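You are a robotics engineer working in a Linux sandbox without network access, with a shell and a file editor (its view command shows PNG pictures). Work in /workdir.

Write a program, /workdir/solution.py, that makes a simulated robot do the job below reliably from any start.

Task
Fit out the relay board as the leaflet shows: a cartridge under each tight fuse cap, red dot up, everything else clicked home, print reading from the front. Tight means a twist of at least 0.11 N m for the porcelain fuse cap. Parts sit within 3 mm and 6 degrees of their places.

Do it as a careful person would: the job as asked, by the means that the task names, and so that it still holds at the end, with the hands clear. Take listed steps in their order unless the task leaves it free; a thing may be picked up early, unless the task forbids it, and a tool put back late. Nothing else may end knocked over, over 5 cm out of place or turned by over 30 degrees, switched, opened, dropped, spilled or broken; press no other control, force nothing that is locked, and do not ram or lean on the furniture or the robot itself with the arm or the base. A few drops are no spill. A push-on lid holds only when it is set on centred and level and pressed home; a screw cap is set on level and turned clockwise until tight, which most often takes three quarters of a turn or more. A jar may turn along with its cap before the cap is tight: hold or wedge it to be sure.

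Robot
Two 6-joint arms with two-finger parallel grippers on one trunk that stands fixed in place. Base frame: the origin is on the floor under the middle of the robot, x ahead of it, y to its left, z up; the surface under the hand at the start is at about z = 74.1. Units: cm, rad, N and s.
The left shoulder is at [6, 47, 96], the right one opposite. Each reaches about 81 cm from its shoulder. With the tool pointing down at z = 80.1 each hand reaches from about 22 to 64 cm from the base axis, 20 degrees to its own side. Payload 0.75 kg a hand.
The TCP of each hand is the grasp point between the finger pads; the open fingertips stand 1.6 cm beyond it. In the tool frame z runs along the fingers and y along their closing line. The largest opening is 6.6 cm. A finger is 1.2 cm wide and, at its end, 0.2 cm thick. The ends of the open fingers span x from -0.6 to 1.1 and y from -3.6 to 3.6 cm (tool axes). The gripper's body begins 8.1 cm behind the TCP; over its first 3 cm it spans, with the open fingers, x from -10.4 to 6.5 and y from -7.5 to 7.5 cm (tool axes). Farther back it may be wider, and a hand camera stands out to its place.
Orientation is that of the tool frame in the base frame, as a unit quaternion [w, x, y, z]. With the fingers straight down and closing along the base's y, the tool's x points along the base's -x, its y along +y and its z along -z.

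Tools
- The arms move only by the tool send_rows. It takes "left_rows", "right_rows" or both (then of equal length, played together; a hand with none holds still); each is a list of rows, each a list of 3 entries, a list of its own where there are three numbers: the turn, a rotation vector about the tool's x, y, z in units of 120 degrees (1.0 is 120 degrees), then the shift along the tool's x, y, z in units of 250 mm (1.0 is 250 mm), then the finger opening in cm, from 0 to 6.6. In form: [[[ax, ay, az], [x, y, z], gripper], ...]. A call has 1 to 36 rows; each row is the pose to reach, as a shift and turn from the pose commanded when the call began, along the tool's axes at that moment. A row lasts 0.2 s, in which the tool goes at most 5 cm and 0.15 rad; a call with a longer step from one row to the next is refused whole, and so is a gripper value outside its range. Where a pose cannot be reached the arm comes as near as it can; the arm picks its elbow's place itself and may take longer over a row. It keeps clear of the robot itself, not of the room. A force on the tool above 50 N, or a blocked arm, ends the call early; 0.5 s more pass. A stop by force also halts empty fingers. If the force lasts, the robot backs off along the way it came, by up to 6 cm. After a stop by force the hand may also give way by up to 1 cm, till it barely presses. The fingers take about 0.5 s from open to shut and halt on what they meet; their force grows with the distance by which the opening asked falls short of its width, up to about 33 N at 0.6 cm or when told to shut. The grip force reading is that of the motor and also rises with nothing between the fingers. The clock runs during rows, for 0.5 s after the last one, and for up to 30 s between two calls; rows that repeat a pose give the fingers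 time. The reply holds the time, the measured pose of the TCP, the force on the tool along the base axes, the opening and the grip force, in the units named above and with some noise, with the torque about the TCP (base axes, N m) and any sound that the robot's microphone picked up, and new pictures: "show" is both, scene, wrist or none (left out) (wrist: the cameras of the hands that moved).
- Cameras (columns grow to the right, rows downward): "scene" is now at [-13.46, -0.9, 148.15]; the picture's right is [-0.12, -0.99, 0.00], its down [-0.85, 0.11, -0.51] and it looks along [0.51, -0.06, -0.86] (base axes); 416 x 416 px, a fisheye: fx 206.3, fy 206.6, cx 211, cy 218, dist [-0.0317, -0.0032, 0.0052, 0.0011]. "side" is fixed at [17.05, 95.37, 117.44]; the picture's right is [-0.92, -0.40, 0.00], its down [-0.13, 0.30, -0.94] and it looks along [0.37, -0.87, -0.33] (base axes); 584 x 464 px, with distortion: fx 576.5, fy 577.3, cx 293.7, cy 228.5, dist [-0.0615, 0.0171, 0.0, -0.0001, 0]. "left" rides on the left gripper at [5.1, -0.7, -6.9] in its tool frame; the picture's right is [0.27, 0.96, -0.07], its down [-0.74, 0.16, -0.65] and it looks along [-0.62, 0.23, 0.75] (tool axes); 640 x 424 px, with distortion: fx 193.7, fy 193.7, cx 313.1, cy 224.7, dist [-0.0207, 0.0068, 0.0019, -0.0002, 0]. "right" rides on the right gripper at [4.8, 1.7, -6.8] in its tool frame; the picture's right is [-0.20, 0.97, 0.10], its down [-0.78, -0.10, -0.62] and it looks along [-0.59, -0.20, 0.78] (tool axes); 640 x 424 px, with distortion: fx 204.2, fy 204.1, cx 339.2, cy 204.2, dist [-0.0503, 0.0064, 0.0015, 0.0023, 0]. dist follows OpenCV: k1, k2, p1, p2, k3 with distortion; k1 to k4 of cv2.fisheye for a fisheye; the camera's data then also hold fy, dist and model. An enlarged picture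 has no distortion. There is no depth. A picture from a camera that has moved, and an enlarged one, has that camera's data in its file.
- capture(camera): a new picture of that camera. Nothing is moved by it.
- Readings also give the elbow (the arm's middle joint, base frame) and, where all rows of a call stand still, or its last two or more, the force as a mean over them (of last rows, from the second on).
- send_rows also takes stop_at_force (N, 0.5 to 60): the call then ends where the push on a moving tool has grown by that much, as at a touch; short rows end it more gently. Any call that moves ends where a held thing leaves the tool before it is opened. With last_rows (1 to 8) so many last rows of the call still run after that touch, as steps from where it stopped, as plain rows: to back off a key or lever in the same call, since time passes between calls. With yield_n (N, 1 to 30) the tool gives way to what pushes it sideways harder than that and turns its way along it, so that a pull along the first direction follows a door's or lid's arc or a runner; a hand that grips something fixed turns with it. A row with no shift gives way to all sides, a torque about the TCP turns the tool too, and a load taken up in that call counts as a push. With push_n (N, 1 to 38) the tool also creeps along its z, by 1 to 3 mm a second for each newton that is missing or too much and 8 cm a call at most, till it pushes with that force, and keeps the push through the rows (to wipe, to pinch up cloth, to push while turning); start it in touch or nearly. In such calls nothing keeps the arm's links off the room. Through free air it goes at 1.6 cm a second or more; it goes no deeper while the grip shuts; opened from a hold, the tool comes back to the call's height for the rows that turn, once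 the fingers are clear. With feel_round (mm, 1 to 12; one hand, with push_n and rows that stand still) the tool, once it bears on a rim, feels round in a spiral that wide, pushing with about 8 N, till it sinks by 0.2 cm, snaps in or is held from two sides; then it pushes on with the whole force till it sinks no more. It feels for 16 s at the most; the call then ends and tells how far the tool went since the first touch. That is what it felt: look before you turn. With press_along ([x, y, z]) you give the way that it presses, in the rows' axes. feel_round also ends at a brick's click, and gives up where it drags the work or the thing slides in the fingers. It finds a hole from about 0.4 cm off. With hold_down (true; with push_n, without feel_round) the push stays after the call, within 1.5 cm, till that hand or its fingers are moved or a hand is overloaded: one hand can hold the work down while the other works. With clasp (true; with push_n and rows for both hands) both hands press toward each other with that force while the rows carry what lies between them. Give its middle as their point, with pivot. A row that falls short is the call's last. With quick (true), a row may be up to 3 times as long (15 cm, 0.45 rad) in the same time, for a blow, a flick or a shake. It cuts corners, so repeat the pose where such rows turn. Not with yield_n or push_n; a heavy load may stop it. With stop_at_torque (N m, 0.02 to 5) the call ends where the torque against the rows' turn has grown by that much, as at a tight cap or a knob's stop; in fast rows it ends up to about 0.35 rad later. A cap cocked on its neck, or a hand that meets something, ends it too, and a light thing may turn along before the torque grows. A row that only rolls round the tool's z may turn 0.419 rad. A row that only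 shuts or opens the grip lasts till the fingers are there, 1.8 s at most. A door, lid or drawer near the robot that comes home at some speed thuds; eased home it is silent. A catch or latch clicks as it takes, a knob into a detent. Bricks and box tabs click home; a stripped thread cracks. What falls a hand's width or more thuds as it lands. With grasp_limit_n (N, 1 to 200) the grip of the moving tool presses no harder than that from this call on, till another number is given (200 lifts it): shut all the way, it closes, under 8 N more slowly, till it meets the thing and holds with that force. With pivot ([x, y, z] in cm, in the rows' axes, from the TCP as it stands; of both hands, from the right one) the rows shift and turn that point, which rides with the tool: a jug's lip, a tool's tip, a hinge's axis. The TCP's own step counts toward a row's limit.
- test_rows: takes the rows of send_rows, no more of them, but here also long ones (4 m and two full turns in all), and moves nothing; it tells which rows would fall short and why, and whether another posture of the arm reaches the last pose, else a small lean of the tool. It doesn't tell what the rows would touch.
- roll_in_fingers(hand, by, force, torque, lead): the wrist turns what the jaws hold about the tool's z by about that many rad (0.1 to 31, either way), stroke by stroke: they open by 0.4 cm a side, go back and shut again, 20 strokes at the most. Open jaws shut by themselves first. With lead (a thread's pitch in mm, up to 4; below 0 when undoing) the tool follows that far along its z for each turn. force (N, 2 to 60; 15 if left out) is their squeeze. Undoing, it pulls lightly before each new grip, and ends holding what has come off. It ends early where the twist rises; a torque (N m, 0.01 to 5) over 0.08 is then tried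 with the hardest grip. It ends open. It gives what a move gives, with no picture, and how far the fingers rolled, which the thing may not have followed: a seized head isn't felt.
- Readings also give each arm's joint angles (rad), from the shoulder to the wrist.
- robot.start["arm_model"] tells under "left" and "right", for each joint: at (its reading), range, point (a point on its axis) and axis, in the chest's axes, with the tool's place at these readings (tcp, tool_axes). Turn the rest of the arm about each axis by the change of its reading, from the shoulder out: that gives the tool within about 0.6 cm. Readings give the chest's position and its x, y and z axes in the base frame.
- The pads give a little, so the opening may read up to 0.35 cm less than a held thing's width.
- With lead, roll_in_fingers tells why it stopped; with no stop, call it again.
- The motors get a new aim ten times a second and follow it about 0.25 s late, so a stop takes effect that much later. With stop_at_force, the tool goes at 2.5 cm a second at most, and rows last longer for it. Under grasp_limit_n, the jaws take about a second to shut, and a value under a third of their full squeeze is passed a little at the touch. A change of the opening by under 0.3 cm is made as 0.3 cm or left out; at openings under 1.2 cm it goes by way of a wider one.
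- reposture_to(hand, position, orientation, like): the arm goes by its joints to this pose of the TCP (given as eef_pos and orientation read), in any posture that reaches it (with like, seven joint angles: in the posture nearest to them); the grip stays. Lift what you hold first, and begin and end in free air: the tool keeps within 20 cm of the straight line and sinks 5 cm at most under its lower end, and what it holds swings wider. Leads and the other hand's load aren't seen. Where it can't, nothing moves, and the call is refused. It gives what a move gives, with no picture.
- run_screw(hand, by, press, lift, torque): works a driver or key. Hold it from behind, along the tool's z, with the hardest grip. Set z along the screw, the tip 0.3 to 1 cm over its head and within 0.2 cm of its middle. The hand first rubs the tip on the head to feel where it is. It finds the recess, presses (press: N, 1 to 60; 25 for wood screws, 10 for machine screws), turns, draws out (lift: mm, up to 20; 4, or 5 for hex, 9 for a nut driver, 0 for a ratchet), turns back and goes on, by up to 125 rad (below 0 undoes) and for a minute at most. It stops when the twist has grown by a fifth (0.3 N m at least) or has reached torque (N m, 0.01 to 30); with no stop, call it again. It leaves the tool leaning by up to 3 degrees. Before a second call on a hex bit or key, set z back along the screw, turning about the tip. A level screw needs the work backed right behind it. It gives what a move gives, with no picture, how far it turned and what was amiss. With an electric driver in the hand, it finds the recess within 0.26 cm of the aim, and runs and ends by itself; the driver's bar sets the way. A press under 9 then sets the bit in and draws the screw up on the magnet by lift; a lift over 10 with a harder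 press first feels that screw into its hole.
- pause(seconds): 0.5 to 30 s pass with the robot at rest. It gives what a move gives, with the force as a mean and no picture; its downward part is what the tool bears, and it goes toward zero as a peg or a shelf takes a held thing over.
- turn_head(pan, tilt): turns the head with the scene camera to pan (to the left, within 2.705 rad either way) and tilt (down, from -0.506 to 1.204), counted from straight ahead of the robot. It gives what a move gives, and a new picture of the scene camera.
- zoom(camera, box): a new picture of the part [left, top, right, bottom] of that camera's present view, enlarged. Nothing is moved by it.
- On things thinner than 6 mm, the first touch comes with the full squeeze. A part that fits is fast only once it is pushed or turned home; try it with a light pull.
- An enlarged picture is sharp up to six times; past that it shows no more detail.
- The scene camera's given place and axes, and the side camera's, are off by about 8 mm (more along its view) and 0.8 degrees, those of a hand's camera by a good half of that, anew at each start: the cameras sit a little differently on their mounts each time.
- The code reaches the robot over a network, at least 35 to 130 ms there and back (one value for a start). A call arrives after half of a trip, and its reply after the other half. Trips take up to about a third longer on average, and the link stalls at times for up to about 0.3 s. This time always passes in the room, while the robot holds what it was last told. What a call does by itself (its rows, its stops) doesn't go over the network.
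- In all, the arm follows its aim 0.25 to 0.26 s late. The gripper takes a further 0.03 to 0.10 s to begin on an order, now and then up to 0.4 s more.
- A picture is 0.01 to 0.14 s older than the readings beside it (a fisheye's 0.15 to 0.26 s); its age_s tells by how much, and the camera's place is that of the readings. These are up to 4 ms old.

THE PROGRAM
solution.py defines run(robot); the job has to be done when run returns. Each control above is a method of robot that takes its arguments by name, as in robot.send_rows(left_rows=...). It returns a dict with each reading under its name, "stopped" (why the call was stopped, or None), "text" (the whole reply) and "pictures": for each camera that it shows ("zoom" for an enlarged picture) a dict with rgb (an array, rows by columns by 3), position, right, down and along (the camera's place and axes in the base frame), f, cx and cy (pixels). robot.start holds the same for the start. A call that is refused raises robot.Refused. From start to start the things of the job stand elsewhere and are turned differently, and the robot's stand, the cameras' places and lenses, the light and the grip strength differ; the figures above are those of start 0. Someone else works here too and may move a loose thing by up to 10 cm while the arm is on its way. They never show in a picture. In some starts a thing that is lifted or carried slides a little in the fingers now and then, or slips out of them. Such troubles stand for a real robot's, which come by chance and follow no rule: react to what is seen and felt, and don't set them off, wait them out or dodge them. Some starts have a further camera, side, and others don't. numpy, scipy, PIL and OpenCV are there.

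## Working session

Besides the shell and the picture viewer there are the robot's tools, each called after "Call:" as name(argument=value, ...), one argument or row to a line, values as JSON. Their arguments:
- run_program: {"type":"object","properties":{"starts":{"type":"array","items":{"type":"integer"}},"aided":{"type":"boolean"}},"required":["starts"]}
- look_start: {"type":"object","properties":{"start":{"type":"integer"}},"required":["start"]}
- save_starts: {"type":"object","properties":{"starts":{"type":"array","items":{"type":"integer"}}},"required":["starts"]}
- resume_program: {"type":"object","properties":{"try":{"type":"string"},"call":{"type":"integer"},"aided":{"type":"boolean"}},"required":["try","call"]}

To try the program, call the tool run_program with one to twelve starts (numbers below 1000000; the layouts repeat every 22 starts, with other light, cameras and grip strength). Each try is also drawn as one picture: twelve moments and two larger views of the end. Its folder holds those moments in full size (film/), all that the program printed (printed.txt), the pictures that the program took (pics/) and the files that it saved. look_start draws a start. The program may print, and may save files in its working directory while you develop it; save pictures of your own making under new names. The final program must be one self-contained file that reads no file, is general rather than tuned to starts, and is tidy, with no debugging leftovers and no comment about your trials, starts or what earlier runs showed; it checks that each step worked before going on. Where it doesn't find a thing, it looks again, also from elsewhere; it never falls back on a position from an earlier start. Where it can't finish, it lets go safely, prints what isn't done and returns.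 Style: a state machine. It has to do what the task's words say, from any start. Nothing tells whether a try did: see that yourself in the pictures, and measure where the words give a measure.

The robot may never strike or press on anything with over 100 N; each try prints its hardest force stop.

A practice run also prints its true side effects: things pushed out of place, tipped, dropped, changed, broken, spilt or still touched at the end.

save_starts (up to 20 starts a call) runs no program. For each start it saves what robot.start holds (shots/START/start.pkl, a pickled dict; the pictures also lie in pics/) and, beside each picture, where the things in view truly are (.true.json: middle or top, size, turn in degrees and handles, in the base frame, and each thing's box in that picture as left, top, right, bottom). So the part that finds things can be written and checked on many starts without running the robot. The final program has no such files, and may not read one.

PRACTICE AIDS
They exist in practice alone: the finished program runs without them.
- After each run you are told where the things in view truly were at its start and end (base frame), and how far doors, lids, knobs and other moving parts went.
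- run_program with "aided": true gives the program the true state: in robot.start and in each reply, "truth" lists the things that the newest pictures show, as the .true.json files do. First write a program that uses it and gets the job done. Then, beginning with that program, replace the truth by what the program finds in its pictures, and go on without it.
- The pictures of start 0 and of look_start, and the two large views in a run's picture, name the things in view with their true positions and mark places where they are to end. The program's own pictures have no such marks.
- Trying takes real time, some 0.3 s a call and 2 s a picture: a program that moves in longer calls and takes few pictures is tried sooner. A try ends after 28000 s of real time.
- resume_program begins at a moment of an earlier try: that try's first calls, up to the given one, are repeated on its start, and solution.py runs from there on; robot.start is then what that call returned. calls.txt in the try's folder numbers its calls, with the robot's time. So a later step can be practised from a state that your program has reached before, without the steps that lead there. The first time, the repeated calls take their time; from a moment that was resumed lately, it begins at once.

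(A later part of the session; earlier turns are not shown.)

Call:
run_program(
  starts=[47,48,49,50,51,52,53,54,55,56],
)

```text
start 47: the program ran to its end; ended at 2211 s after 1199 calls; force stops 0; side effects: none; picture: runs/029_start47/film.png
truly, at the start (base frame, cm): fuse cartridge middle [49.3, 33.9, 75.9], turned -99.0 degrees; fuse cartridge middle [55.5, 28.7, 75.9], turned -87.0 degrees; fuse cartridge middle [58.9, 46.5, 75.9], turned -43.0 degrees; porcelain fuse cap middle [62.7, 31.0, 75.5], turned -82.0 degrees; porcelain fuse cap middle [71.3, 37.7, 75.5], turned -52.0 degrees; porcelain fuse cap middle [49.8, 49.2, 75.5], turned -1.0 degrees; blue plug-in relay middle [40.0, 24.3, 75.5], turned -76.0 degrees; orange plug-in relay middle [28.8, 34.5, 75.5], turned -86.0 degrees; orange plug-in relay middle [48.0, 27.9, 75.5], turned -78.0 degrees; blue plug-in relay middle [58.4, 40.2, 75.5], turned -66.0 degrees; plug-in timer middle [32.7, -15.7, 76.7], turned -61.0 degrees; plug-in timer middle [35.1, -22.0, 76.7], turned -100.0 degrees; auxiliary contact block middle [54.9, -16.5, 75.3], turned -78.0 degrees; green terminal block middle [29.6, 39.8, 75.0], turned -81.0 degrees; orange terminal block middle [39.4, 41.4, 75.0], turned -129.0 degrees; duct cover middle [63.4, -21.8, 74.1], turned -78.0 degrees
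truly, at the end (base frame, cm): fuse cartridge middle [60.2, 10.2, 77.8], turned -168.0 degrees; fuse cartridge middle [59.2, 21.5, 77.8], turned -132.0 degrees; fuse cartridge middle [59.7, 15.9, 77.8], turned -75.0 degrees; porcelain fuse cap middle [59.7, 15.9, 78.8], turned 108.0 degrees; porcelain fuse cap middle [59.1, 21.6, 78.8], turned 158.0 degrees; porcelain fuse cap middle [60.2, 10.2, 78.8], turned 148.0 degrees; blue plug-in relay middle [52.5, 5.5, 77.6], turned -85.0 degrees; orange plug-in relay middle [51.6, 15.7, 77.6], turned -85.0 degrees; orange plug-in relay middle [52.0, 10.6, 77.6], turned -85.0 degrees; blue plug-in relay middle [51.1, 20.8, 77.6], turned -84.0 degrees; plug-in timer middle [61.4, -2.6, 78.9], turned -85.0 degrees; plug-in timer middle [53.4, -3.4, 78.8], turned -85.0 degrees; auxiliary contact block middle [60.8, 4.0, 82.3], turned -84.0 degrees; green terminal block middle [41.9, 15.2, 76.5], turned -85.0 degrees; orange terminal block middle [43.3, 0.9, 76.5], turned -85.0 degrees; duct cover middle [45.8, 15.0, 77.1], turned 95.0 degrees
The relay board is fitted out.

start 48: the program ran to its end; ended at 2596 s after 1318 calls; force stops 0; side effects: none; picture: runs/029_start48/film.png
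truly, at the start (base frame, cm): fuse cartridge middle [53.7, 26.7, 75.9], turned -97.0 degrees; fuse cartridge middle [56.5, 34.1, 75.9], turned -111.0 degrees; fuse cartridge middle [42.0, 44.5, 75.9], turned -112.0 degrees; porcelain fuse cap middle [60.0, 28.7, 75.4], turned -100.0 degrees; porcelain fuse cap middle [60.9, 35.7, 75.4], turned -68.0 degrees; porcelain fuse cap middle [61.3, 44.7, 75.4], turned -35.0 degrees; blue plug-in relay middle [37.1, 34.3, 75.4], turned -119.0 degrees; orange plug-in relay middle [31.3, 15.0, 75.4], turned -81.0 degrees; orange plug-in relay middle [40.2, 26.9, 75.4], turned -129.0 degrees; blue plug-in relay middle [45.1, 34.6, 75.4], turned -89.0 degrees; plug-in timer middle [42.8, -15.1, 76.8], turned -80.0 degrees; plug-in timer middle [47.5, -26.1, 76.8], turned -80.0 degrees; auxiliary contact block middle [50.4, -16.5, 75.2], turned -127.0 degrees; green terminal block middle [49.9, 28.3, 74.9], turned -105.0 degrees; orange terminal block middle [47.5, 43.1, 74.9], turned -85.0 degrees; duct cover middle [58.3, -23.9, 74.0], turned -81.0 degrees
truly, at the end (base frame, cm): fuse cartridge middle [59.5, 14.7, 77.9], turned -130.0 degrees; fuse cartridge middle [59.4, 20.8, 77.9], turned -146.0 degrees; fuse cartridge middle [59.5, 8.7, 78.0], turned 175.0 degrees; porcelain fuse cap middle [59.5, 14.7, 79.0], turned -111.0 degrees; porcelain fuse cap middle [59.4, 20.8, 79.0], turned 37.0 degrees; porcelain fuse cap middle [59.6, 8.7, 79.0], turned -62.0 degrees; blue plug-in relay middle [50.7, 20.7, 77.7], turned -89.0 degrees; orange plug-in relay middle [50.8, 15.2, 77.7], turned -89.0 degrees; orange plug-in relay middle [50.9, 9.8, 77.7], turned -89.0 degrees; blue plug-in relay middle [51.0, 4.3, 77.7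], turned -89.0 degrees; plug-in timer middle [51.2, -5.2, 79.0], turned -89.0 degrees; plug-in timer middle [59.8, -5.0, 79.0], turned -89.0 degrees; auxiliary contact block middle [59.7, 2.1, 82.7], turned -88.0 degrees; green terminal block middle [40.6, 15.4, 76.5], turned -89.0 degrees; orange terminal block middle [40.9, 0.2, 76.5], turned -89.0 degrees; duct cover middle [44.7, 15.0, 77.1], turned 91.0 degrees
The relay board is fitted out.

start 49: the program ran to its end; ended at 1841 s after 978 calls; force stops 0; side effects: none; picture: runs/029_start49/film.png
truly, at the start (base frame, cm): fuse cartridge middle [56.5, 27.6, 75.8], turned -105.0 degrees; fuse cartridge middle [48.4, 31.1, 75.8], turned -102.0 degrees; fuse cartridge middle [53.3, 31.8, 75.8], turned -99.0 degrees; porcelain fuse cap middle [64.0, 26.9, 75.3], turned -69.0 degrees; porcelain fuse cap middle [61.6, 32.2, 75.3], turned -57.0 degrees; porcelain fuse cap middle [63.8, 41.9, 75.3], turned -43.0 degrees; blue plug-in relay middle [33.6, 26.5, 75.3], turned -108.0 degrees; orange plug-in relay middle [33.1, 19.4, 75.3], turned -56.0 degrees; orange plug-in relay middle [43.5, 25.8, 75.3], turned -117.0 degrees; blue plug-in relay middle [42.6, 31.2, 75.3], turned -54.0 degrees; plug-in timer middle [28.5, -2.6, 76.7], turned -79.0 degrees; plug-in timer middle [41.2, -17.7, 76.7], turned -109.0 degrees; auxiliary contact block middle [49.7, -19.6, 75.1], turned -74.0 degrees; green terminal block middle [36.5, 40.7, 74.8], turned -89.0 degrees; orange terminal block middle [57.1, 42.2, 74.8], turned -131.0 degrees; duct cover middle [58.1, -21.0, 73.9], turned -109.0 degrees
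truly, at the end (base frame, cm): fuse cartridge middle [58.8, 7.0, 77.9], turned -180.0 degrees; fuse cartridge middle [58.6, 19.3, 77.9], turned -133.0 degrees; fuse cartridge middle [58.7, 13.1, 77.9], turned -127.0 degrees; porcelain fuse cap middle [58.8, 6.9, 78.9], turned 34.0 degrees; porcelain fuse cap middle [65.4, 8.9, 75.0], turned -11.0 degrees; porcelain fuse cap middle [58.7, 13.1, 78.9], turned -150.0 degrees; blue plug-in relay middle [50.1, 2.6, 77.6], turned -89.0 degrees; orange plug-in relay middle [50.0, 8.1, 77.6], turned -89.0 degrees; orange plug-in relay middle [50.0, 13.6, 77.6], turned -89.0 degrees; blue plug-in relay middle [49.9, 19.2, 77.6], turned -89.0 degrees; plug-in timer middle [50.2, -7.0, 79.0], turned -89.0 degrees; plug-in timer middle [59.0, -6.9, 79.0], turned -89.0 degrees; auxiliary contact block middle [58.9, 0.3, 82.7], turned -90.0 degrees; green terminal block middle [39.6, 13.9, 76.4], turned -90.0 degrees; orange terminal block middle [39.8, -1.5, 76.4], turned -89.0 degrees; duct cover middle [43.7, 13.4, 77.1], turned -89.0 degrees
Not done: fuse cap 1 of 3.

start 50: the program ran to its end; ended at 2350 s after 1249 calls; force stops 0; side effects: none; picture: runs/029_start50/film.png
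truly, at the start (base frame, cm): fuse cartridge middle [45.0, 27.2, 76.6], turned -82.0 degrees; fuse cartridge middle [55.7, 27.1, 76.6], turned -78.0 degrees; fuse cartridge middle [51.5, 46.5, 76.6], turned -54.0 degrees; porcelain fuse cap middle [68.5, 25.9, 76.1], turned -89.0 degrees; porcelain fuse cap middle [59.8, 34.5, 76.1], turned -69.0 degrees; porcelain fuse cap middle [70.8, 35.1, 76.1], turned -15.0 degrees; blue plug-in relay middle [30.1, 21.8, 76.1], turned -117.0 degrees; orange plug-in relay middle [39.2, 31.0, 76.1], turned -78.0 degrees; orange plug-in relay middle [51.0, 27.6, 76.1], turned -79.0 degrees; blue plug-in relay middle [51.5, 36.8, 76.1], turned -71.0 degrees; plug-in timer middle [32.2, -6.9, 77.5], turned -61.0 degrees; plug-in timer middle [36.0, -26.7, 77.5], turned -76.0 degrees; auxiliary contact block middle [46.2, -20.3, 75.9], turned -123.0 degrees; green terminal block middle [34.6, 32.9, 75.5], turned -94.0 degrees; orange terminal block middle [41.6, 39.5, 75.5], turned -120.0 degrees; duct cover middle [57.8, -17.5, 74.6], turned -71.0 degrees
truly, at the end (base frame, cm): fuse cartridge middle [60.0, 22.2, 78.7], turned -32.0 degrees; fuse cartridge middle [60.4, 15.9, 78.7], turned -104.0 degrees; fuse cartridge middle [60.8, 9.6, 78.7], turned -142.0 degrees; porcelain fuse cap middle [60.4, 15.9, 79.8], turned 177.0 degrees; porcelain fuse cap middle [60.0, 22.2, 79.8], turned -148.0 degrees; porcelain fuse cap middle [60.8, 9.6, 79.8], turned -154.0 degrees; blue plug-in relay middle [52.2, 4.7, 78.4], turned -86.0 degrees; orange plug-in relay middle [51.4, 16.0, 78.4], turned -86.0 degrees; orange plug-in relay middle [51.8, 10.3, 78.4], turned -86.0 degrees; blue plug-in relay middle [51.1, 21.7, 78.4],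 turned -86.0 degrees; plug-in timer middle [52.8, -5.2, 79.8], turned -86.0 degrees; plug-in timer middle [61.7, -4.6, 79.8], turned -86.0 degrees; auxiliary contact block middle [61.3, 2.8, 83.7], turned -86.0 degrees; green terminal block middle [40.8, 15.7, 77.3], turned -86.0 degrees; orange terminal block middle [41.8, -0.1, 77.3], turned -86.0 degrees; duct cover middle [45.0, 15.5, 77.9], turned -86.0 degrees
The relay board is fitted out.

start 51: the program ran to its end; ended at 3355 s after 1942 calls; force stops 0; side effects: none; picture: runs/029_start51/film.png
truly, at the start (base frame, cm): fuse cartridge middle [54.5, 25.3, 75.8], turned -106.0 degrees; fuse cartridge middle [55.3, 30.7, 75.8], turned -114.0 degrees; fuse cartridge middle [46.9, 32.3, 75.8], turned -96.0 degrees; porcelain fuse cap middle [63.4, 23.5, 75.4], turned -91.0 degrees; porcelain fuse cap middle [63.1, 31.2, 75.4], turned -78.0 degrees; porcelain fuse cap middle [64.5, 41.2, 75.4], turned -36.0 degrees; blue plug-in relay middle [31.3, 20.2, 75.4], turned -76.0 degrees; orange plug-in relay middle [32.5, 30.3, 75.4], turned -95.0 degrees; orange plug-in relay middle [40.3, 24.0, 75.4], turned -76.0 degrees; blue plug-in relay middle [47.4, 26.0, 75.4], turned -120.0 degrees; plug-in timer middle [31.4, -15.9, 76.7], turned -70.0 degrees; plug-in timer middle [38.9, -31.9, 76.7], turned -72.0 degrees; auxiliary contact block middle [47.4, -19.7, 75.1], turned -107.0 degrees; green terminal block middle [43.7, 41.5, 74.8], turned -50.0 degrees; orange terminal block middle [54.3, 36.4, 74.8], turned -119.0 degrees; duct cover middle [58.4, -27.4, 73.9], turned -67.0 degrees
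truly, at the end (base frame, cm): fuse cartridge middle [60.0, 10.6, 77.9], turned -152.0 degrees; fuse cartridge middle [60.0, 16.8, 77.9], turned 134.0 degrees; fuse cartridge middle [60.0, 4.3, 77.9], turned -155.0 degrees; porcelain fuse cap middle [60.0, 10.6, 79.0], turned 146.0 degrees; porcelain fuse cap middle [60.0, 4.3, 79.0], turned 70.0 degrees; porcelain fuse cap middle [60.0, 16.8, 79.0], turned 137.0 degrees; blue plug-in relay middle [51.2, 16.9, 77.7], turned -90.0 degrees; orange plug-in relay middle [51.2, 11.3, 77.7], turned -90.0 degrees; orange plug-in relay middle [48.8, 8.4, 77.3], turned -47.0 degrees; blue plug-in relay middle [51.1, 0.1, 77.7], turned -90.0 degrees; plug-in timer middle [59.9, -9.7, 79.0], turned -91.0 degrees; plug-in timer middle [51.0, -9.7, 79.0], turned -91.0 degrees; auxiliary contact block middle [59.9, -2.4, 82.8], turned -91.0 degrees; green terminal block middle [40.7, 11.7, 76.5], turned -90.0 degrees; orange terminal block middle [40.6, -3.9, 76.5], turned -91.0 degrees; duct cover middle [44.7, -4.4, 77.1], turned -90.0 degrees
Not done: orange relay 2 of 2.
Not done: duct cover 1 of 2.

start 52: the program ran to its end; ended at 2976 s after 1943 calls; force stops 0; side effects: none; picture: runs/029_start52/film.png
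truly, at the start (base frame, cm): fuse cartridge middle [50.9, 19.3, 76.1], turned -60.0 degrees; fuse cartridge middle [56.1, 19.4, 76.1], turned -103.0 degrees; fuse cartridge middle [45.1, 38.8, 76.1], turned -123.0 degrees; porcelain fuse cap middle [63.4, 19.8, 75.6], turned -83.0 degrees; porcelain fuse cap middle [62.1, 26.0, 75.6], turned -78.0 degrees; porcelain fuse cap middle [68.5, 36.4, 75.6], turned -33.0 degrees; blue plug-in relay middle [56.2, 41.4, 75.6], turned 168.0 degrees; orange plug-in relay middle [48.8, 29.7, 75.6], turned -84.0 degrees; orange plug-in relay middle [48.2, -27.6, 75.6], turned 69.0 degrees; blue plug-in relay middle [34.1, 21.1, 75.6], turned -107.0 degrees; plug-in timer middle [32.8, -8.0, 76.9], turned -84.0 degrees; plug-in timer middle [37.7, 27.2, 76.9], turned -1.0 degrees; auxiliary contact block middle [47.6, -17.6, 75.4], turned -98.0 degrees; green terminal block middle [46.4, 24.9, 75.1], turned 22.0 degrees; orange terminal block middle [32.2, 16.4, 75.1], turned 12.0 degrees; duct cover middle [56.9, -32.7, 74.2], turned -91.0 degrees
truly, at the end (base frame, cm): fuse cartridge middle [60.0, 8.0, 78.1], turned -138.0 degrees; fuse cartridge middle [60.3, 13.9, 78.1], turned -136.0 degrees; fuse cartridge middle [59.6, 2.1, 78.1], turned 149.0 degrees; porcelain fuse cap middle [59.6, 2.1, 79.1], turned -9.0 degrees; porcelain fuse cap middle [60.3, 13.9, 79.1], turned -112.0 degrees; porcelain fuse cap middle [60.0, 8.0, 79.1], turned -45.0 degrees; blue plug-in relay middle [51.0, -1.6, 77.8], turned -93.0 degrees; orange plug-in relay middle [51.6, 9.1, 77.8], turned -93.0 degrees; orange plug-in relay middle [51.3, 3.8, 77.8], turned -93.0 degrees; blue plug-in relay middle [51.9, 14.5, 77.8], turned -93.0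 degrees; plug-in timer middle [58.9, -11.3, 79.1], turned -93.0 degrees; plug-in timer middle [50.5, -10.8, 79.1], turned -93.0 degrees; auxiliary contact block middle [59.3, -4.4, 82.7], turned -94.0 degrees; green terminal block middle [31.5, 6.1, 75.1], turned 0.0 degrees; orange terminal block middle [40.8, -4.8, 76.7], turned -93.0 degrees; duct cover middle [42.9, 17.7, 75.6], turned -104.0 degrees
Not done: duct cover 2 of 2.
Not done: green terminal block 1 of 1.

start 53: the program ran to its end; ended at 3507 s after 1996 calls; force stops 0; side effects: none; picture: runs/029_start53/film.png
truly, at the start (base frame, cm): fuse cartridge middle [44.7, 32.1, 77.0], turned -86.0 degrees; fuse cartridge middle [54.3, 32.5, 77.0], turned -71.0 degrees; fuse cartridge middle [50.9, 46.1, 77.0], turned -107.0 degrees; porcelain fuse cap middle [60.8, 33.5, 76.5], turned -116.0 degrees; porcelain fuse cap middle [67.8, 38.2, 76.5], turned -10.0 degrees; porcelain fuse cap middle [61.8, 48.1, 76.5], turned -15.0 degrees; blue plug-in relay middle [37.9, 28.4, 76.5], turned -127.0 degrees; orange plug-in relay middle [37.2, 37.2, 76.5], turned -111.0 degrees; orange plug-in relay middle [49.0, 29.9, 76.5], turned -110.0 degrees; blue plug-in relay middle [42.1, 37.4, 76.5], turned -107.0 degrees; plug-in timer middle [31.1, -0.6, 77.8], turned -78.0 degrees; plug-in timer middle [46.7, -22.7, 77.8], turned -99.0 degrees; auxiliary contact block middle [50.4, -10.0, 76.2], turned -100.0 degrees; green terminal block middle [45.5, 43.6, 75.9], turned -109.0 degrees; orange terminal block middle [29.9, 30.5, 75.9], turned -103.0 degrees; duct cover middle [61.7, -17.2, 75.0], turned -60.0 degrees
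truly, at the end (base frame, cm): fuse cartridge middle [58.8, 24.7, 79.0], turned -111.0 degrees; fuse cartridge middle [59.5, 18.4, 79.0], turned -95.0 degrees; fuse cartridge middle [60.2, 12.3, 79.0], turned 169.0 degrees; porcelain fuse cap middle [58.8, 24.7, 80.1], turned 172.0 degrees; porcelain fuse cap middle [60.1, 12.3, 80.1], turned 162.0 degrees; porcelain fuse cap middle [59.5, 18.5, 80.1], turned 171.0 degrees; blue plug-in relay middle [50.0, 23.8, 78.8], turned -84.0 degrees; orange plug-in relay middle [50.6, 18.2, 78.8], turned -84.0 degrees; orange plug-in relay middle [47.7, 15.4, 78.4], turned -174.0 degrees; blue plug-in relay middle [51.8, 7.0, 78.8], turned -84.0 degrees; plug-in timer middle [61.6, -1.7, 80.1], turned -84.0 degrees; plug-in timer middle [52.9, -2.6, 80.1], turned -84.0 degrees; auxiliary contact block middle [60.9, 5.6, 83.9], turned -83.0 degrees; green terminal block middle [40.2, 17.4, 77.6], turned -84.0 degrees; orange terminal block middle [41.8, 2.0, 77.6], turned -84.0 degrees; duct cover middle [46.0, 1.9, 78.2], turned -84.0 degrees
Not done: orange relay 2 of 2.
Not done: duct cover 1 of 2.

start 54: the program ran to its end; ended at 3482 s after 1932 calls; force stops 0; side effects: none; picture: runs/029_start54/film.png
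truly, at the start (base frame, cm): fuse cartridge middle [45.2, 25.3, 77.1], turned -132.0 degrees; fuse cartridge middle [50.6, 22.0, 77.1], turned -75.0 degrees; fuse cartridge middle [54.4, 27.1, 77.1], turned -60.0 degrees; porcelain fuse cap middle [66.4, 22.1, 76.7], turned -95.0 degrees; porcelain fuse cap middle [64.6, 31.4, 76.7], turned -34.0 degrees; porcelain fuse cap middle [67.1, 39.8, 76.7], turned -19.0 degrees; blue plug-in relay middle [44.8, 19.8, 76.7], turned -111.0 degrees; orange plug-in relay middle [34.0, 11.9, 76.7], turned -28.0 degrees; orange plug-in relay middle [36.4, 26.3, 76.7], turned -61.0 degrees; blue plug-in relay middle [55.7, 22.9, 76.7], turned -66.0 degrees; plug-in timer middle [33.0, -11.4, 77.9], turned -67.0 degrees; plug-in timer middle [32.4, -22.4, 77.9], turned -137.0 degrees; auxiliary contact block middle [42.4, -18.6, 76.5], turned -57.0 degrees; green terminal block middle [49.4, 36.8, 76.2], turned -52.0 degrees; orange terminal block middle [30.1, 34.6, 76.2], turned -106.0 degrees; duct cover middle [58.3, -27.8, 75.4], turned -86.0 degrees
truly, at the end (base frame, cm): fuse cartridge middle [58.3, 9.5, 79.0], turned 152.0 degrees; fuse cartridge middle [58.4, 15.1, 79.0], turned -105.0 degrees; fuse cartridge middle [58.2, 4.0, 79.0], turned -137.0 degrees; porcelain fuse cap middle [58.3, 9.5, 79.9], turned 81.0 degrees; porcelain fuse cap middle [58.4, 15.1, 79.9], turned 166.0 degrees; porcelain fuse cap middle [58.3, 4.0, 79.9], turned 116.0 degrees; blue plug-in relay middle [50.5, 15.2, 78.8], turned -91.0 degrees; orange plug-in relay middle [50.5, 10.2, 78.7], turned -91.0 degrees; orange plug-in relay middle [47.2, 8.2, 78.2], turned 179.0 degrees; blue plug-in relay middle [54.4, 12.5, 77.2], turned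 -55.0 degrees; plug-in timer middle [58.1, -8.5, 79.9], turned -91.0 degrees; plug-in timer middle [50.3, -8.4, 79.9], turned -91.0 degrees; auxiliary contact block middle [58.2, -2.0, 83.3], turned -91.0 degrees; green terminal block middle [41.2, 10.7, 77.7], turned -91.0 degrees; orange terminal block middle [41.0, -3.2, 77.7], turned -91.0 degrees; duct cover middle [44.7, -3.7, 78.2], turned 89.0 degrees
Not done: blue relay 2 of 2.
Not done: orange relay 2 of 2.
Not done: duct cover 1 of 2.

start 55: the program ran to its end; ended at 2232 s after 1165 calls; force stops 0; side effects: none; picture: runs/029_start55/film.png
truly, at the start (base frame, cm): fuse cartridge middle [53.4, 32.4, 77.3], turned -63.0 degrees; fuse cartridge middle [58.5, 37.8, 77.3], turned -68.0 degrees; fuse cartridge middle [49.0, 44.1, 77.3], turned -110.0 degrees; porcelain fuse cap middle [65.0, 26.9, 76.8], turned -117.0 degrees; porcelain fuse cap middle [64.7, 38.6, 76.8], turned -44.0 degrees; porcelain fuse cap middle [70.6, 44.9, 76.8], turned -54.0 degrees; blue plug-in relay middle [36.2, 25.9, 76.8], turned 39.0 degrees; orange plug-in relay middle [41.3, 31.8, 76.8], turned 133.0 degrees; orange plug-in relay middle [60.7, 30.0, 76.8], turned 12.0 degrees; blue plug-in relay middle [51.1, 38.3, 76.8], turned -93.0 degrees; plug-in timer middle [31.0, -3.6, 78.1], turned -63.0 degrees; plug-in timer middle [38.1, -11.1, 78.1], turned -90.0 degrees; auxiliary contact block middle [46.7, 30.8, 76.6], turned -111.0 degrees; green terminal block middle [49.0, -8.6, 76.3], turned -26.0 degrees; orange terminal block middle [45.2, 40.6, 76.3], turned 66.0 degrees; duct cover middle [45.8, -21.6, 75.4], turned -70.0 degrees
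truly, at the end (base frame, cm): fuse cartridge middle [60.3, 10.3, 79.3], turned -128.0 degrees; fuse cartridge middle [61.4, 22.2, 79.3], turned -41.0 degrees; fuse cartridge middle [60.8, 16.2, 79.3], turned -174.0 degrees; porcelain fuse cap middle [60.8, 16.2, 80.3], turned -144.0 degrees; porcelain fuse cap middle [61.4, 22.2, 80.3], turned -98.0 degrees; porcelain fuse cap middle [60.3, 10.2, 80.3], turned -178.0 degrees; blue plug-in relay middle [52.9, 23.0, 79.0], turned -95.0 degrees; orange plug-in relay middle [51.9, 12.2, 79.0], turned -95.0 degrees; orange plug-in relay middle [52.4, 17.6, 79.0], turned -95.0 degrees; blue plug-in relay middle [51.4, 6.8, 79.0], turned -95.0 degrees; plug-in timer middle [50.6, -2.6, 80.3], turned -95.0 degrees; plug-in timer middle [59.1, -3.3, 80.4], turned -95.0 degrees; auxiliary contact block middle [59.8, 3.7, 84.0], turned -95.0 degrees; green terminal block middle [42.3, 18.9, 77.9], turned -95.0 degrees; orange terminal block middle [41.0, 3.8, 77.9], turned -95.0 degrees; duct cover middle [46.3, 18.0, 78.5], turned -95.0 degrees
The relay board is fitted out.

start 56: the program ran to its end; ended at 2804 s after 1321 calls; force stops 0; side effects: none; picture: runs/029_start56/film.png
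truly, at the start (base frame, cm): fuse cartridge middle [45.9, 28.8, 77.1], turned -119.0 degrees; fuse cartridge middle [41.7, 38.1, 77.1], turned -36.0 degrees; fuse cartridge middle [49.4, 46.5, 77.1], turned -137.0 degrees; porcelain fuse cap middle [58.4, 29.7, 76.6], turned -69.0 degrees; porcelain fuse cap middle [67.5, 39.2, 76.6], turned -58.0 degrees; porcelain fuse cap middle [59.2, 36.5, 76.6], turned -12.0 degrees; blue plug-in relay middle [30.3, 24.3, 76.6], turned -71.0 degrees; orange plug-in relay middle [40.6, 27.2, 76.6], turned -101.0 degrees; orange plug-in relay middle [49.4, 32.3, 76.6], turned 84.0 degrees; blue plug-in relay middle [33.8, 42.6, 76.6], turned 31.0 degrees; plug-in timer middle [33.8, -6.0, 77.9], turned -104.0 degrees; plug-in timer middle [43.2, -23.6, 77.9], turned -73.0 degrees; auxiliary contact block middle [42.2, -16.2, 76.4], turned -84.0 degrees; green terminal block middle [37.7, 31.2, 76.1], turned 13.0 degrees; orange terminal block middle [39.0, 48.3, 76.1], turned -83.0 degrees; duct cover middle [57.5, -17.8, 75.2], turned -53.0 degrees
truly, at the end (base frame, cm): fuse cartridge middle [58.5, 16.4, 79.1], turned -174.0 degrees; fuse cartridge middle [57.9, 22.4, 79.1], turned 112.0 degrees; fuse cartridge middle [58.9, 10.5, 79.1], turned 138.0 degrees; porcelain fuse cap middle [58.9, 10.5, 80.1], turned 47.0 degrees; porcelain fuse cap middle [58.0, 22.3, 80.1], turned 38.0 degrees; porcelain fuse cap middle [58.4, 16.4, 80.1], turned 132.0 degrees; blue plug-in relay middle [50.8, 5.7, 78.8], turned -85.0 degrees; orange plug-in relay middle [50.0, 16.4, 78.8], turned -86.0 degrees; orange plug-in relay middle [50.4, 11.0, 78.8], turned -85.0 degrees; blue plug-in relay middle [49.6, 21.7, 78.8], turned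 -85.0 degrees; plug-in timer middle [51.6, -3.6, 80.1], turned -86.0 degrees; plug-in timer middle [60.0, -2.9, 80.1], turned -85.0 degrees; auxiliary contact block middle [59.4, 4.1, 83.7], turned -85.0 degrees; green terminal block middle [40.0, 15.9, 77.7], turned -85.0 degrees; orange terminal block middle [41.2, 1.1, 77.7], turned -85.0 degrees; duct cover middle [44.0, 15.8, 78.3], turned -85.0 degrees
The relay board is fitted out.
```

```bash
cd /workdir; cat tmp/o3.txt | tr '|' '\n' | grep -E "WRONG| of "; python dev/tl.py 029 330 | sed 's/<0\.[0-9]*\/[0-9]*> /./g' | cut -c1-400
```

```text
 3:cove 1.45/1.39 t76/90 37s WRONG 
 69:cove 1.15/1.12 t30/147 47s WRONG 
46 of 48
029_start47 ok 17
    #52 car.fL !DROP6#65 car.fL OK 
    #413 aux.sR !DROP14#426 search#441 <1.59/178> aux.sR (1.41/178) aux.sL (1.23/90) look_again#473 .(1.21/90) aux.sL (1.20/89) aux.fL OK 
    #535 tim.sR !DROP7#542 search#557 <1.79/90> tim.sR (1.79/90) tim.sR (1.76/90) tim.sR tim.fR !SLIP#642 tim.fR OK 
    search#690 .<1.72/90> tim.sR (1.79/90) tim.fR OK 
    #848 oR.fL !DROP5#859 oR.fL OK 
    search#900 <1.26/90> oR.sL (1.65/90) oR.fL OK 
    #963 cov.dR cov.sR !DROP5#990 cov.sR cov.fL OK 
    #1110 gT.fL !DROP6#1121 gT.fL OK 
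029_start48 ok 17
    #52 car.fL !DROP9#64 car.fL OK 
    search#171 <1.70/89> car.sL (1.72/89) car.sR (1.56/90) car.fL OK 
    #242 cap.fL !DROP8#249 cap.fL OK 
    search#455 .<1.52/88> cap.sL (1.79/88) cap.fL OK 
    #567 aux.sR !DROP7#575 search#590 <1.50/90> aux.sR (1.40/90) !empty#605 search#619 <1.39/89> aux.sL (1.54/89) aux.fL !SLIP#649 aux.fL retry put_aside#706 aux.fL aux.fL !SLIP#724 aux.fL OK 
    #771 tim.fR !DROP10#788 tim.sR tim.fR OK 
    search#853 .<1.76/88> tim.sR (1.88/89) !SLIP#870 tim.fR OK 
    #1036 cov.dR cov.sR !DROP5#1068 cov.sR cov.fL OK 
    search#1215 <1.57/92> oT.sL (1.74/91) !DROP14#1227 search#1242 .<1.73/93> oT.sL (1.75/92) oT.sL (1.71/90) oT.fR OK 
029_start49 ok 16
    #52 car.fL !DROP6#65 car.fL OK 
    #172 cap.fL !DROP12#179 cap.fL !SLIP#201 cap.fL OK 
    search#319 <1.66/90> cap.sL (1.59/89) cap.fL OK 
    search#447 ..<1.52/89> aux.sR !DROP12#487 search#502 <1.47/90> aux.sR (1.49/89) !SLIP#513 search#528 <1.55/89> aux.sR (1.52/90) aux.sR (1.22/90) look_again#552 .(1.19/89) aux.sR (1.28/88) aux.fR OK ...24 OK
029_start50 ok 17
    #52 car.fL !DROP7#58 car.fL OK 
    search#130 <1.69/88> car.sL (1.71/88) car.fL OK 
    #188 cap.fL !DROP11#195 cap.fL OK 
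    search#396 <1.55/87> cap.sL (1.62/87) cap.fL !blocked#438 put_aside#463 cap.fL OK 
    #572 aux.sR !DROP12#584 search#599 <1.16/178> .aux.sR (1.24/179) aux.sL (0.85/90) look_again#634 .(0.85/90) search#651 <1.19/91> .aux.sL (0.90/91) aux.sL aux.fL OK 
    #706 tim.sR !DROP14#715 tim.sR tim.fR OK 
    #812 bR.fL !DROP7#819 bR.fL OK 
    search#878 <1.41/90> bR.sL (1.30/90) bR.sR (1.45/90) bR.fL OK 
    #1024 cov.dR cov.sR !DROP8#1051 cov.sR cov.fL OK 
    #1201 oT.fL !DROP11#1208 oT.fL OK 
029_start51 ok 15
    #52 car.fL !DROP14#63 car.fL OK 
    search#145 <1.65/90> car.sL (1.45/90) car.sL (1.33/90) car.sR (1.51/90) car.sL (1.63/90) car.sR (1.51/90) car.sL (1.59/90) car.sR (1.50/90) car.sL (1.54/90) car.fL OK 
    #619 aux.fR !DROP11#629 search#643 <1.48/89> aux.sR (1.64/89) !SLIP#657 search#672 <1.49/89> aux.sR (1.33/90) aux.sR (1.37/90) aux.sL aux.fR OK 
    #778 tim.fR !DROP7#790 tim.fR OK 
    #951 oR.fL !DROP13#965 oR.fL OK 
    search#1026 .<1.21/119> ...cov.sR !DROP10#1072 cov.sR cov.fL retry put_aside#1160 cov.fL retry put_aside#1228 cov.fL retry put_aside#1290 cov.fL retry put_aside#1355 cov.fL look_again#1366 <1.35/1> cov.fL retry put_aside#1422 cov.fL retry put_aside#1493 cov.fL retry put_aside#1544 cov.fL retry put_aside#1608 cov.fL retry put_aside#1682 cov.fL retry put_aside#1751 cov.fL retry put_aside#1821 co
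029_start52 ok 15
    #203 cap.fL !DROP9#214 cap.fL OK 
    search#444 ..<1.49/180> cap.dL (1.58/180) search#480 <1.62/179> cap.sL (1.63/180) cap.sL (1.74/90) cap.fL OK 
    #904 cov.fR !DROP14#923 cov.dR cov.fR OK 
    #1022 gT.fL retry put_aside#1064 gT.fL retry put_aside#1128 gT.fL retry put_aside#1193 gT.fL retry put_aside#1264 gT.fL retry put_aside#1327 gT.fL retry put_aside#1405 gT.fL retry put_aside#1473 gT.fL retry put_aside#1523 gT.fL retry put_aside#1575 gT.fL retry put_aside#1622 gT.sL gT.fL retry put_aside#1702 gT.fL retry put_aside#1756 gT.fL retry put_aside#1810 oT.fL !DROP5#1838 search#1853 <1.
029_start53 ok 15
    #52 car.fL !DROP4#61 car.fL OK 
    #202 cap.fL !DROP13#211 cap.fL OK 
    search#415 .<1.60/87> cap.sL (1.61/87) cap.fL OK 
    #516 aux.fL !DROP7#525 search#539 <1.53/88> aux.sR (1.51/89) aux.sR (1.05/90) look_again#571 .(1.01/90) aux.sR (0.75/90) look_again#580 .(0.99/90) search#597 <1.43/89> aux.sR (1.41/90) aux.sR aux.fL OK ...24 OK
    #699 tim.fR !DROP9#707 tim.sL tim.fR OK 
    search#774 <1.62/91> tim.sR (1.84/91) tim.sL tim.fR OK 
    #932 oR.fL !DROP11#940 oR.fL OK 
    search#984 .<1.32/113> cov.dR cov.sR cov.fL retry put_aside#1096 cov.fL retry put_aside#1171 cov.fL retry put_aside#1221 cov.fL retry put_aside#1291 cov.fL retry put_aside#1362 cov.fL retry put_aside#1421 cov.fL retry put_aside#1475 cov.fL retry put_aside#1539 cov.fL retry put_aside#1599 cov.fL retry put_aside#1666 cov.fL retry put_aside#1738 cov.fL retry put_aside#1808 cov.fL OK ...43 OK
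    #1890 oT.fL !DROP4#1899 search#1914 <1.72/91> oT.sL (1.64/90) oT.fL OK 
029_start54 ok 14
    #182 cap.fL !DROP11#195 cap.fL OK 
    search#414 ..<1.48/86> cap.sL (1.56/86) cap.sL (1.67/90) cap.fL OK 
    #583 aux.fR !DROP5#594 aux.sR aux.fR OK 
    #672 tim.fR !DROP11#679 tim.fR OK 
    search#725 .<1.74/88> tim.sR (1.78/89) tim.sL tim.fR OK 
    #803 bR.fL !DROP12#812 bR.fL OK 
    search#855 .<1.40/74> bR.sL (1.28/74) !blocked#871 oR.fL !DROP13#935 oR.fL OK 
    search#980 .<1.12/123> .cov.sR !DROP5#1018 cov.sR cov.fL !blocked#1067 put_aside#1092 cov.fL retry put_aside#1157 cov.fL retry put_aside#1198 cov.fL retry put_aside#1283 cov.fL retry !blocked#1331 put_aside#1358 cov.fL retry !blocked#1414 put_aside#1440 cov.fL retry put_aside#1518 cov.fL retry put_aside#1561 cov.fL retry put_aside#1635 cov.fL retry put_aside#1684 cov.fL retry put_aside#1739 co
029_start55 ok 17
    #52 car.fL !DROP9#60 car.fL OK 
    search#151 <1.66/89> car.sL (1.76/89) car.sL (1.56/90) car.fL OK 
    #235 cap.fL !DROP10#241 cap.fL OK 
    search#457 ..<1.64/87> cap.sL (1.62/87) cap.fL OK 
    #624 tim.fR !DROP8#639 tim.fR (0.40/0) look_again#656 <1.71/6> (0.36/0) tim.fR OK 
    search#761 <1.36/90> bR.sL (1.26/90) bR.sR (1.47/90) bR.fL OK 
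    #855 oR.fL !DROP8#866 oR.fL OK 
    search#919 <1.42/91> oR.sL (1.54/91) oR.fL OK 
    #994 cov.sR !DROP8#1001 cov.sR cov.fL OK 
029_start56 ok 17
    #52 car.fL !DROP12#65 car.fL OK 
    search#149 <1.72/89> car.sL (1.49/89) car.sL (1.45/91) car.sL (1.61/90) car.sL (1.55/90) car.fL OK 
    #226 cap.fL !DROP7#234 cap.fL OK 
    search#442 ..<1.58/179> cap.sL (1.53/179) cap.sL (1.60/90) cap.fL OK 
    #598 aux.sR !DROP13#605 search#620 <1.29/178> aux.sR (1.29/179) aux.sL (1.20/90) look_again#667 .(0.42/90) search#684 ....<1.16/91> aux.sL (1.36/90) aux.sL aux.fL OK ...23 OK
    #794 tim.sR !DROP8#803 tim.sR tim.fR OK 
    search#877 .<1.47/90> tim.sL (1.83/91) tim.fR OK 
    search#974 <1.41/90> bR.sL (1.45/89) bR.fL OK 
```

```bash
cd /workdir && cat > tmp/v3.py <<'E'
"""views of identify calls: v3.py RUN:N ... (first identify at or after N with score>1)"""
import sys;sys.path.insert(0,'dev')
from lib import *
S=module('h');ims=[]
for a in sys.argv[1:]:
    run,n=a.split(':');d=[d for d in snaps(run,S) if d.n>=int(n) and hasattr(d,'found') and d.found[0]>float(os.environ.get('MIN',1))][0];b=bench_of(d,S);sh=b.kinds[d.kind].shape;P=d.found[1];r=sh.radius+2.5
    print(a,d.n,'%.2f'%d.found[0],(S.inv(b.board)@P@S.pose(sh.middle))[:3]/[1,1,1,d.scale])
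    for v in d.get():
        w=v.towards(S.apply(P,sh.middle),150/r,r);w.name=a;ims.append(overlay(S,w,[(sh,P)]*(len(ims)%3==1),1,b.scene()))
mont(ims,6)
E
python tmp/v3.py 029_start51:1026 029_start53:984 029_start54:855 029_start54:980 029_start49:447; dev/lg.sh 029_start52 904 945 150;  sed -n 30,85p src/c_models.py
```

```text
029_start51:1026 1036 1.21 [[ 0.64  0.74  0.2  -4.68]
 [ 0.49 -0.19 -0.85 -2.87]
 [-0.59  0.64 -0.48  2.62]]
029_start53:984 993 1.32 [[ 0.47 -0.03  0.88 -5.61]
 [-0.54 -0.8   0.26 -3.53]
 [ 0.7  -0.59 -0.39  2.54]]
029_start54:855 868 1.40 [[  0.22  -0.58   0.79 -10.23]
 [  0.17   0.82   0.55   3.61]
 [ -0.96   0.01   0.28   1.71]]
029_start54:980 992 1.12 [[-0.01 -0.55  0.83 -5.4 ]
 [-0.98  0.18  0.11 -4.19]
 [-0.21 -0.81 -0.54  2.41]]
029_start49:447 463 1.52 [[ 0.04  0.2  -0.98 -2.83]
 [ 0.05  0.98  0.2  14.48]
 [ 1.   -0.06  0.02  0.49]]
#904 inspect duct cover fit right cost 4.76 tilt 40 [ 57.53 -32.79]
 seen 1.60 [1.2 -0.9 0.0 -0.0 -0.0 0.1] lean 0
#907 take
#923 carry
 #924 send_rows: heard: thud
SETBACK DROPPED at row 14
#924 recover
#926 survey
 missing []
#937 inspect duct cover drag right cost 13.49 tilt 36 [ 67.36 -23.64]
 seen 1.69 [-0.0 -2.0 0.0 -0.0 0.0 0.1] lean 0
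#939 drag
#944 survey
 missing []
    """A socket's rectangular collar with its lead-in."""
    inner = width - 2 * wall, depth - 2 * wall
    shape.loft([rect(width, depth, low), rect(width, depth, high), rect(width - 2 * rim, depth - 2 * rim, high),
                rect(*inner, high - 0.4), rect(*inner, low + 0.05)], [colour] * 4 + [floor], at)


def board_shape():
    shape = Shape()
    shape.box(*PLATE_SIZE, _(-1.05), _(-0.19), PLATE)
    shape.solid((*np.multiply(PLATE_SIZE, -0.5), -4), (*np.multiply(PLATE_SIZE, 0.5), -0.1))
    for x, y in FUSE_SEATS:
        neck, bore, top = _(1.911), _(1.389), _(3.62)
        shape.box(_(4.17), _(6.0), 0, _(0.78), (215, 215, 200), (x, y))
        shape.loft([disc(neck, 0.6), disc(neck, top - 0.12), disc(neck - 0.12, top), disc(bore, _(3.445)),
                    disc(bore, _(2.255)), disc(bore - 0.2, 1.0)],
                   [WHITE, WHITE, WHITE, BRASS, PLATE, (130, 130, 120)], (x, y))
        for side in (-1, 1):
            shape.box(_(1.313), _(0.786), _(0.83), _(1.397), BRASS, (x, y + side * _(2.401)))
    shape.box(_(4.408), _(6.871), 0, 3.1, BLACK, CONTACTOR_SEAT)
    shape.box(_(4.516), _(7.012), _(3.136), _(4.998), PORCELAIN, CONTACTOR_SEAT, 0.15)
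    add_screws(shape, CONTACTOR_SEAT, _(1.065), _(2.795), _(5.036), _(0.372), (170, 170, 165))
    shape.box(4.4, 4.0, 4.9, 6.2, PORCELAIN, CONTACTOR_SEAT, 0.15)
    shape.loft([rect(_(2.378), _(2.6), _(6.198)), rect(_(2.388), _(2.597), _(6.687)), rect(_(2.057), _(2.23), _(6.872))],
               (75, 78, 80), CONTACTOR_SEAT)
    for (x, y), colour in zip(RELAY_SEATS, (NAVY, RUST, RUST, NAVY)):
        deck = _(1.573)
        shape.box(_(2.809), _(5.627), 0, deck, BLACK, (x, y))
        add_screws(shape, (x, y), _(0.716), _(2.475), _(1.571), _(0.159), (170, 170, 170))
        add_collar(shape, (x, y), _(2.904), _(3.509), deck, _(2.505), _(0.16), _(0.367), BLACK, colour)
    for x, y in TIMER_SEATS:
        deck, strip, ring, bore, top = _(0.763), _(1.512), _(1.897), _(1.41), _(2.091)
        shape.box(_(4.167), _(5.295), 0, deck, BLACK, (x, y))
        for side in (-1, 1):
            shape.box(_(4.162), _(0.632), deck, strip, BLACK, (x, y + side * _(2.325)))
        add_screws(shape, (x, y), _(0.996), _(2.418), _(1.525), _(0.242), (170, 170, 170))
        shape.loft([disc(ring, deck), disc(ring, top), disc(bore, top), disc(bore - 0.15, deck + 0.02)],
                   [BLACK, (78, 80, 80), BLACK, (40, 40, 40)], (x, y))
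    for i in (-1, 0, 1):
        width, depth = _(0.578), _(2.6)
        shape.loft([rect(width, depth, 0), rect(width, depth, _(3.033)), rect(_(0.211), depth, _(3.396))], GREY,
                   (i * DUCT_LENGTH, DUCT_Y))
    shape.solid((-DUCT_LENGTH - 0.3, DUCT_Y - 1.25, 0), (DUCT_LENGTH + 0.3, DUCT_Y + 1.25, 3.0))
    shape.box(2 * DUCT_LENGTH, 2.1, 0, 0.3, (70, 70, 80), (0, DUCT_Y))
    for side in (-1, 1):
        y, wall, sill = DUCT_Y + side * _(1.1), _(0.27), _(0.85)
        shape.box(2 * DUCT_LENGTH, wall, 0, sill, GREY, (0, y))
        for x in np.arange(0.5 - DUCT_LENGTH, DUCT_LENGTH):
            shape.box(_(0.7), wall, sill, _(2.76), GREY, (x, y))
    for seat, width, colour in zip(TERMINAL_SEATS, (_(4.534), _(3.502)), (GREEN, ORANGE)):
        add_collar(shape, seat, width, _(1.994), 0, _(1.385), _(0.15), _(0.349), np.multiply(colour, 0.7), colour)
    return shape


def cartridge_shape():
    shape = Shape()
    radius, top = _(1.053), _(5.008)
```

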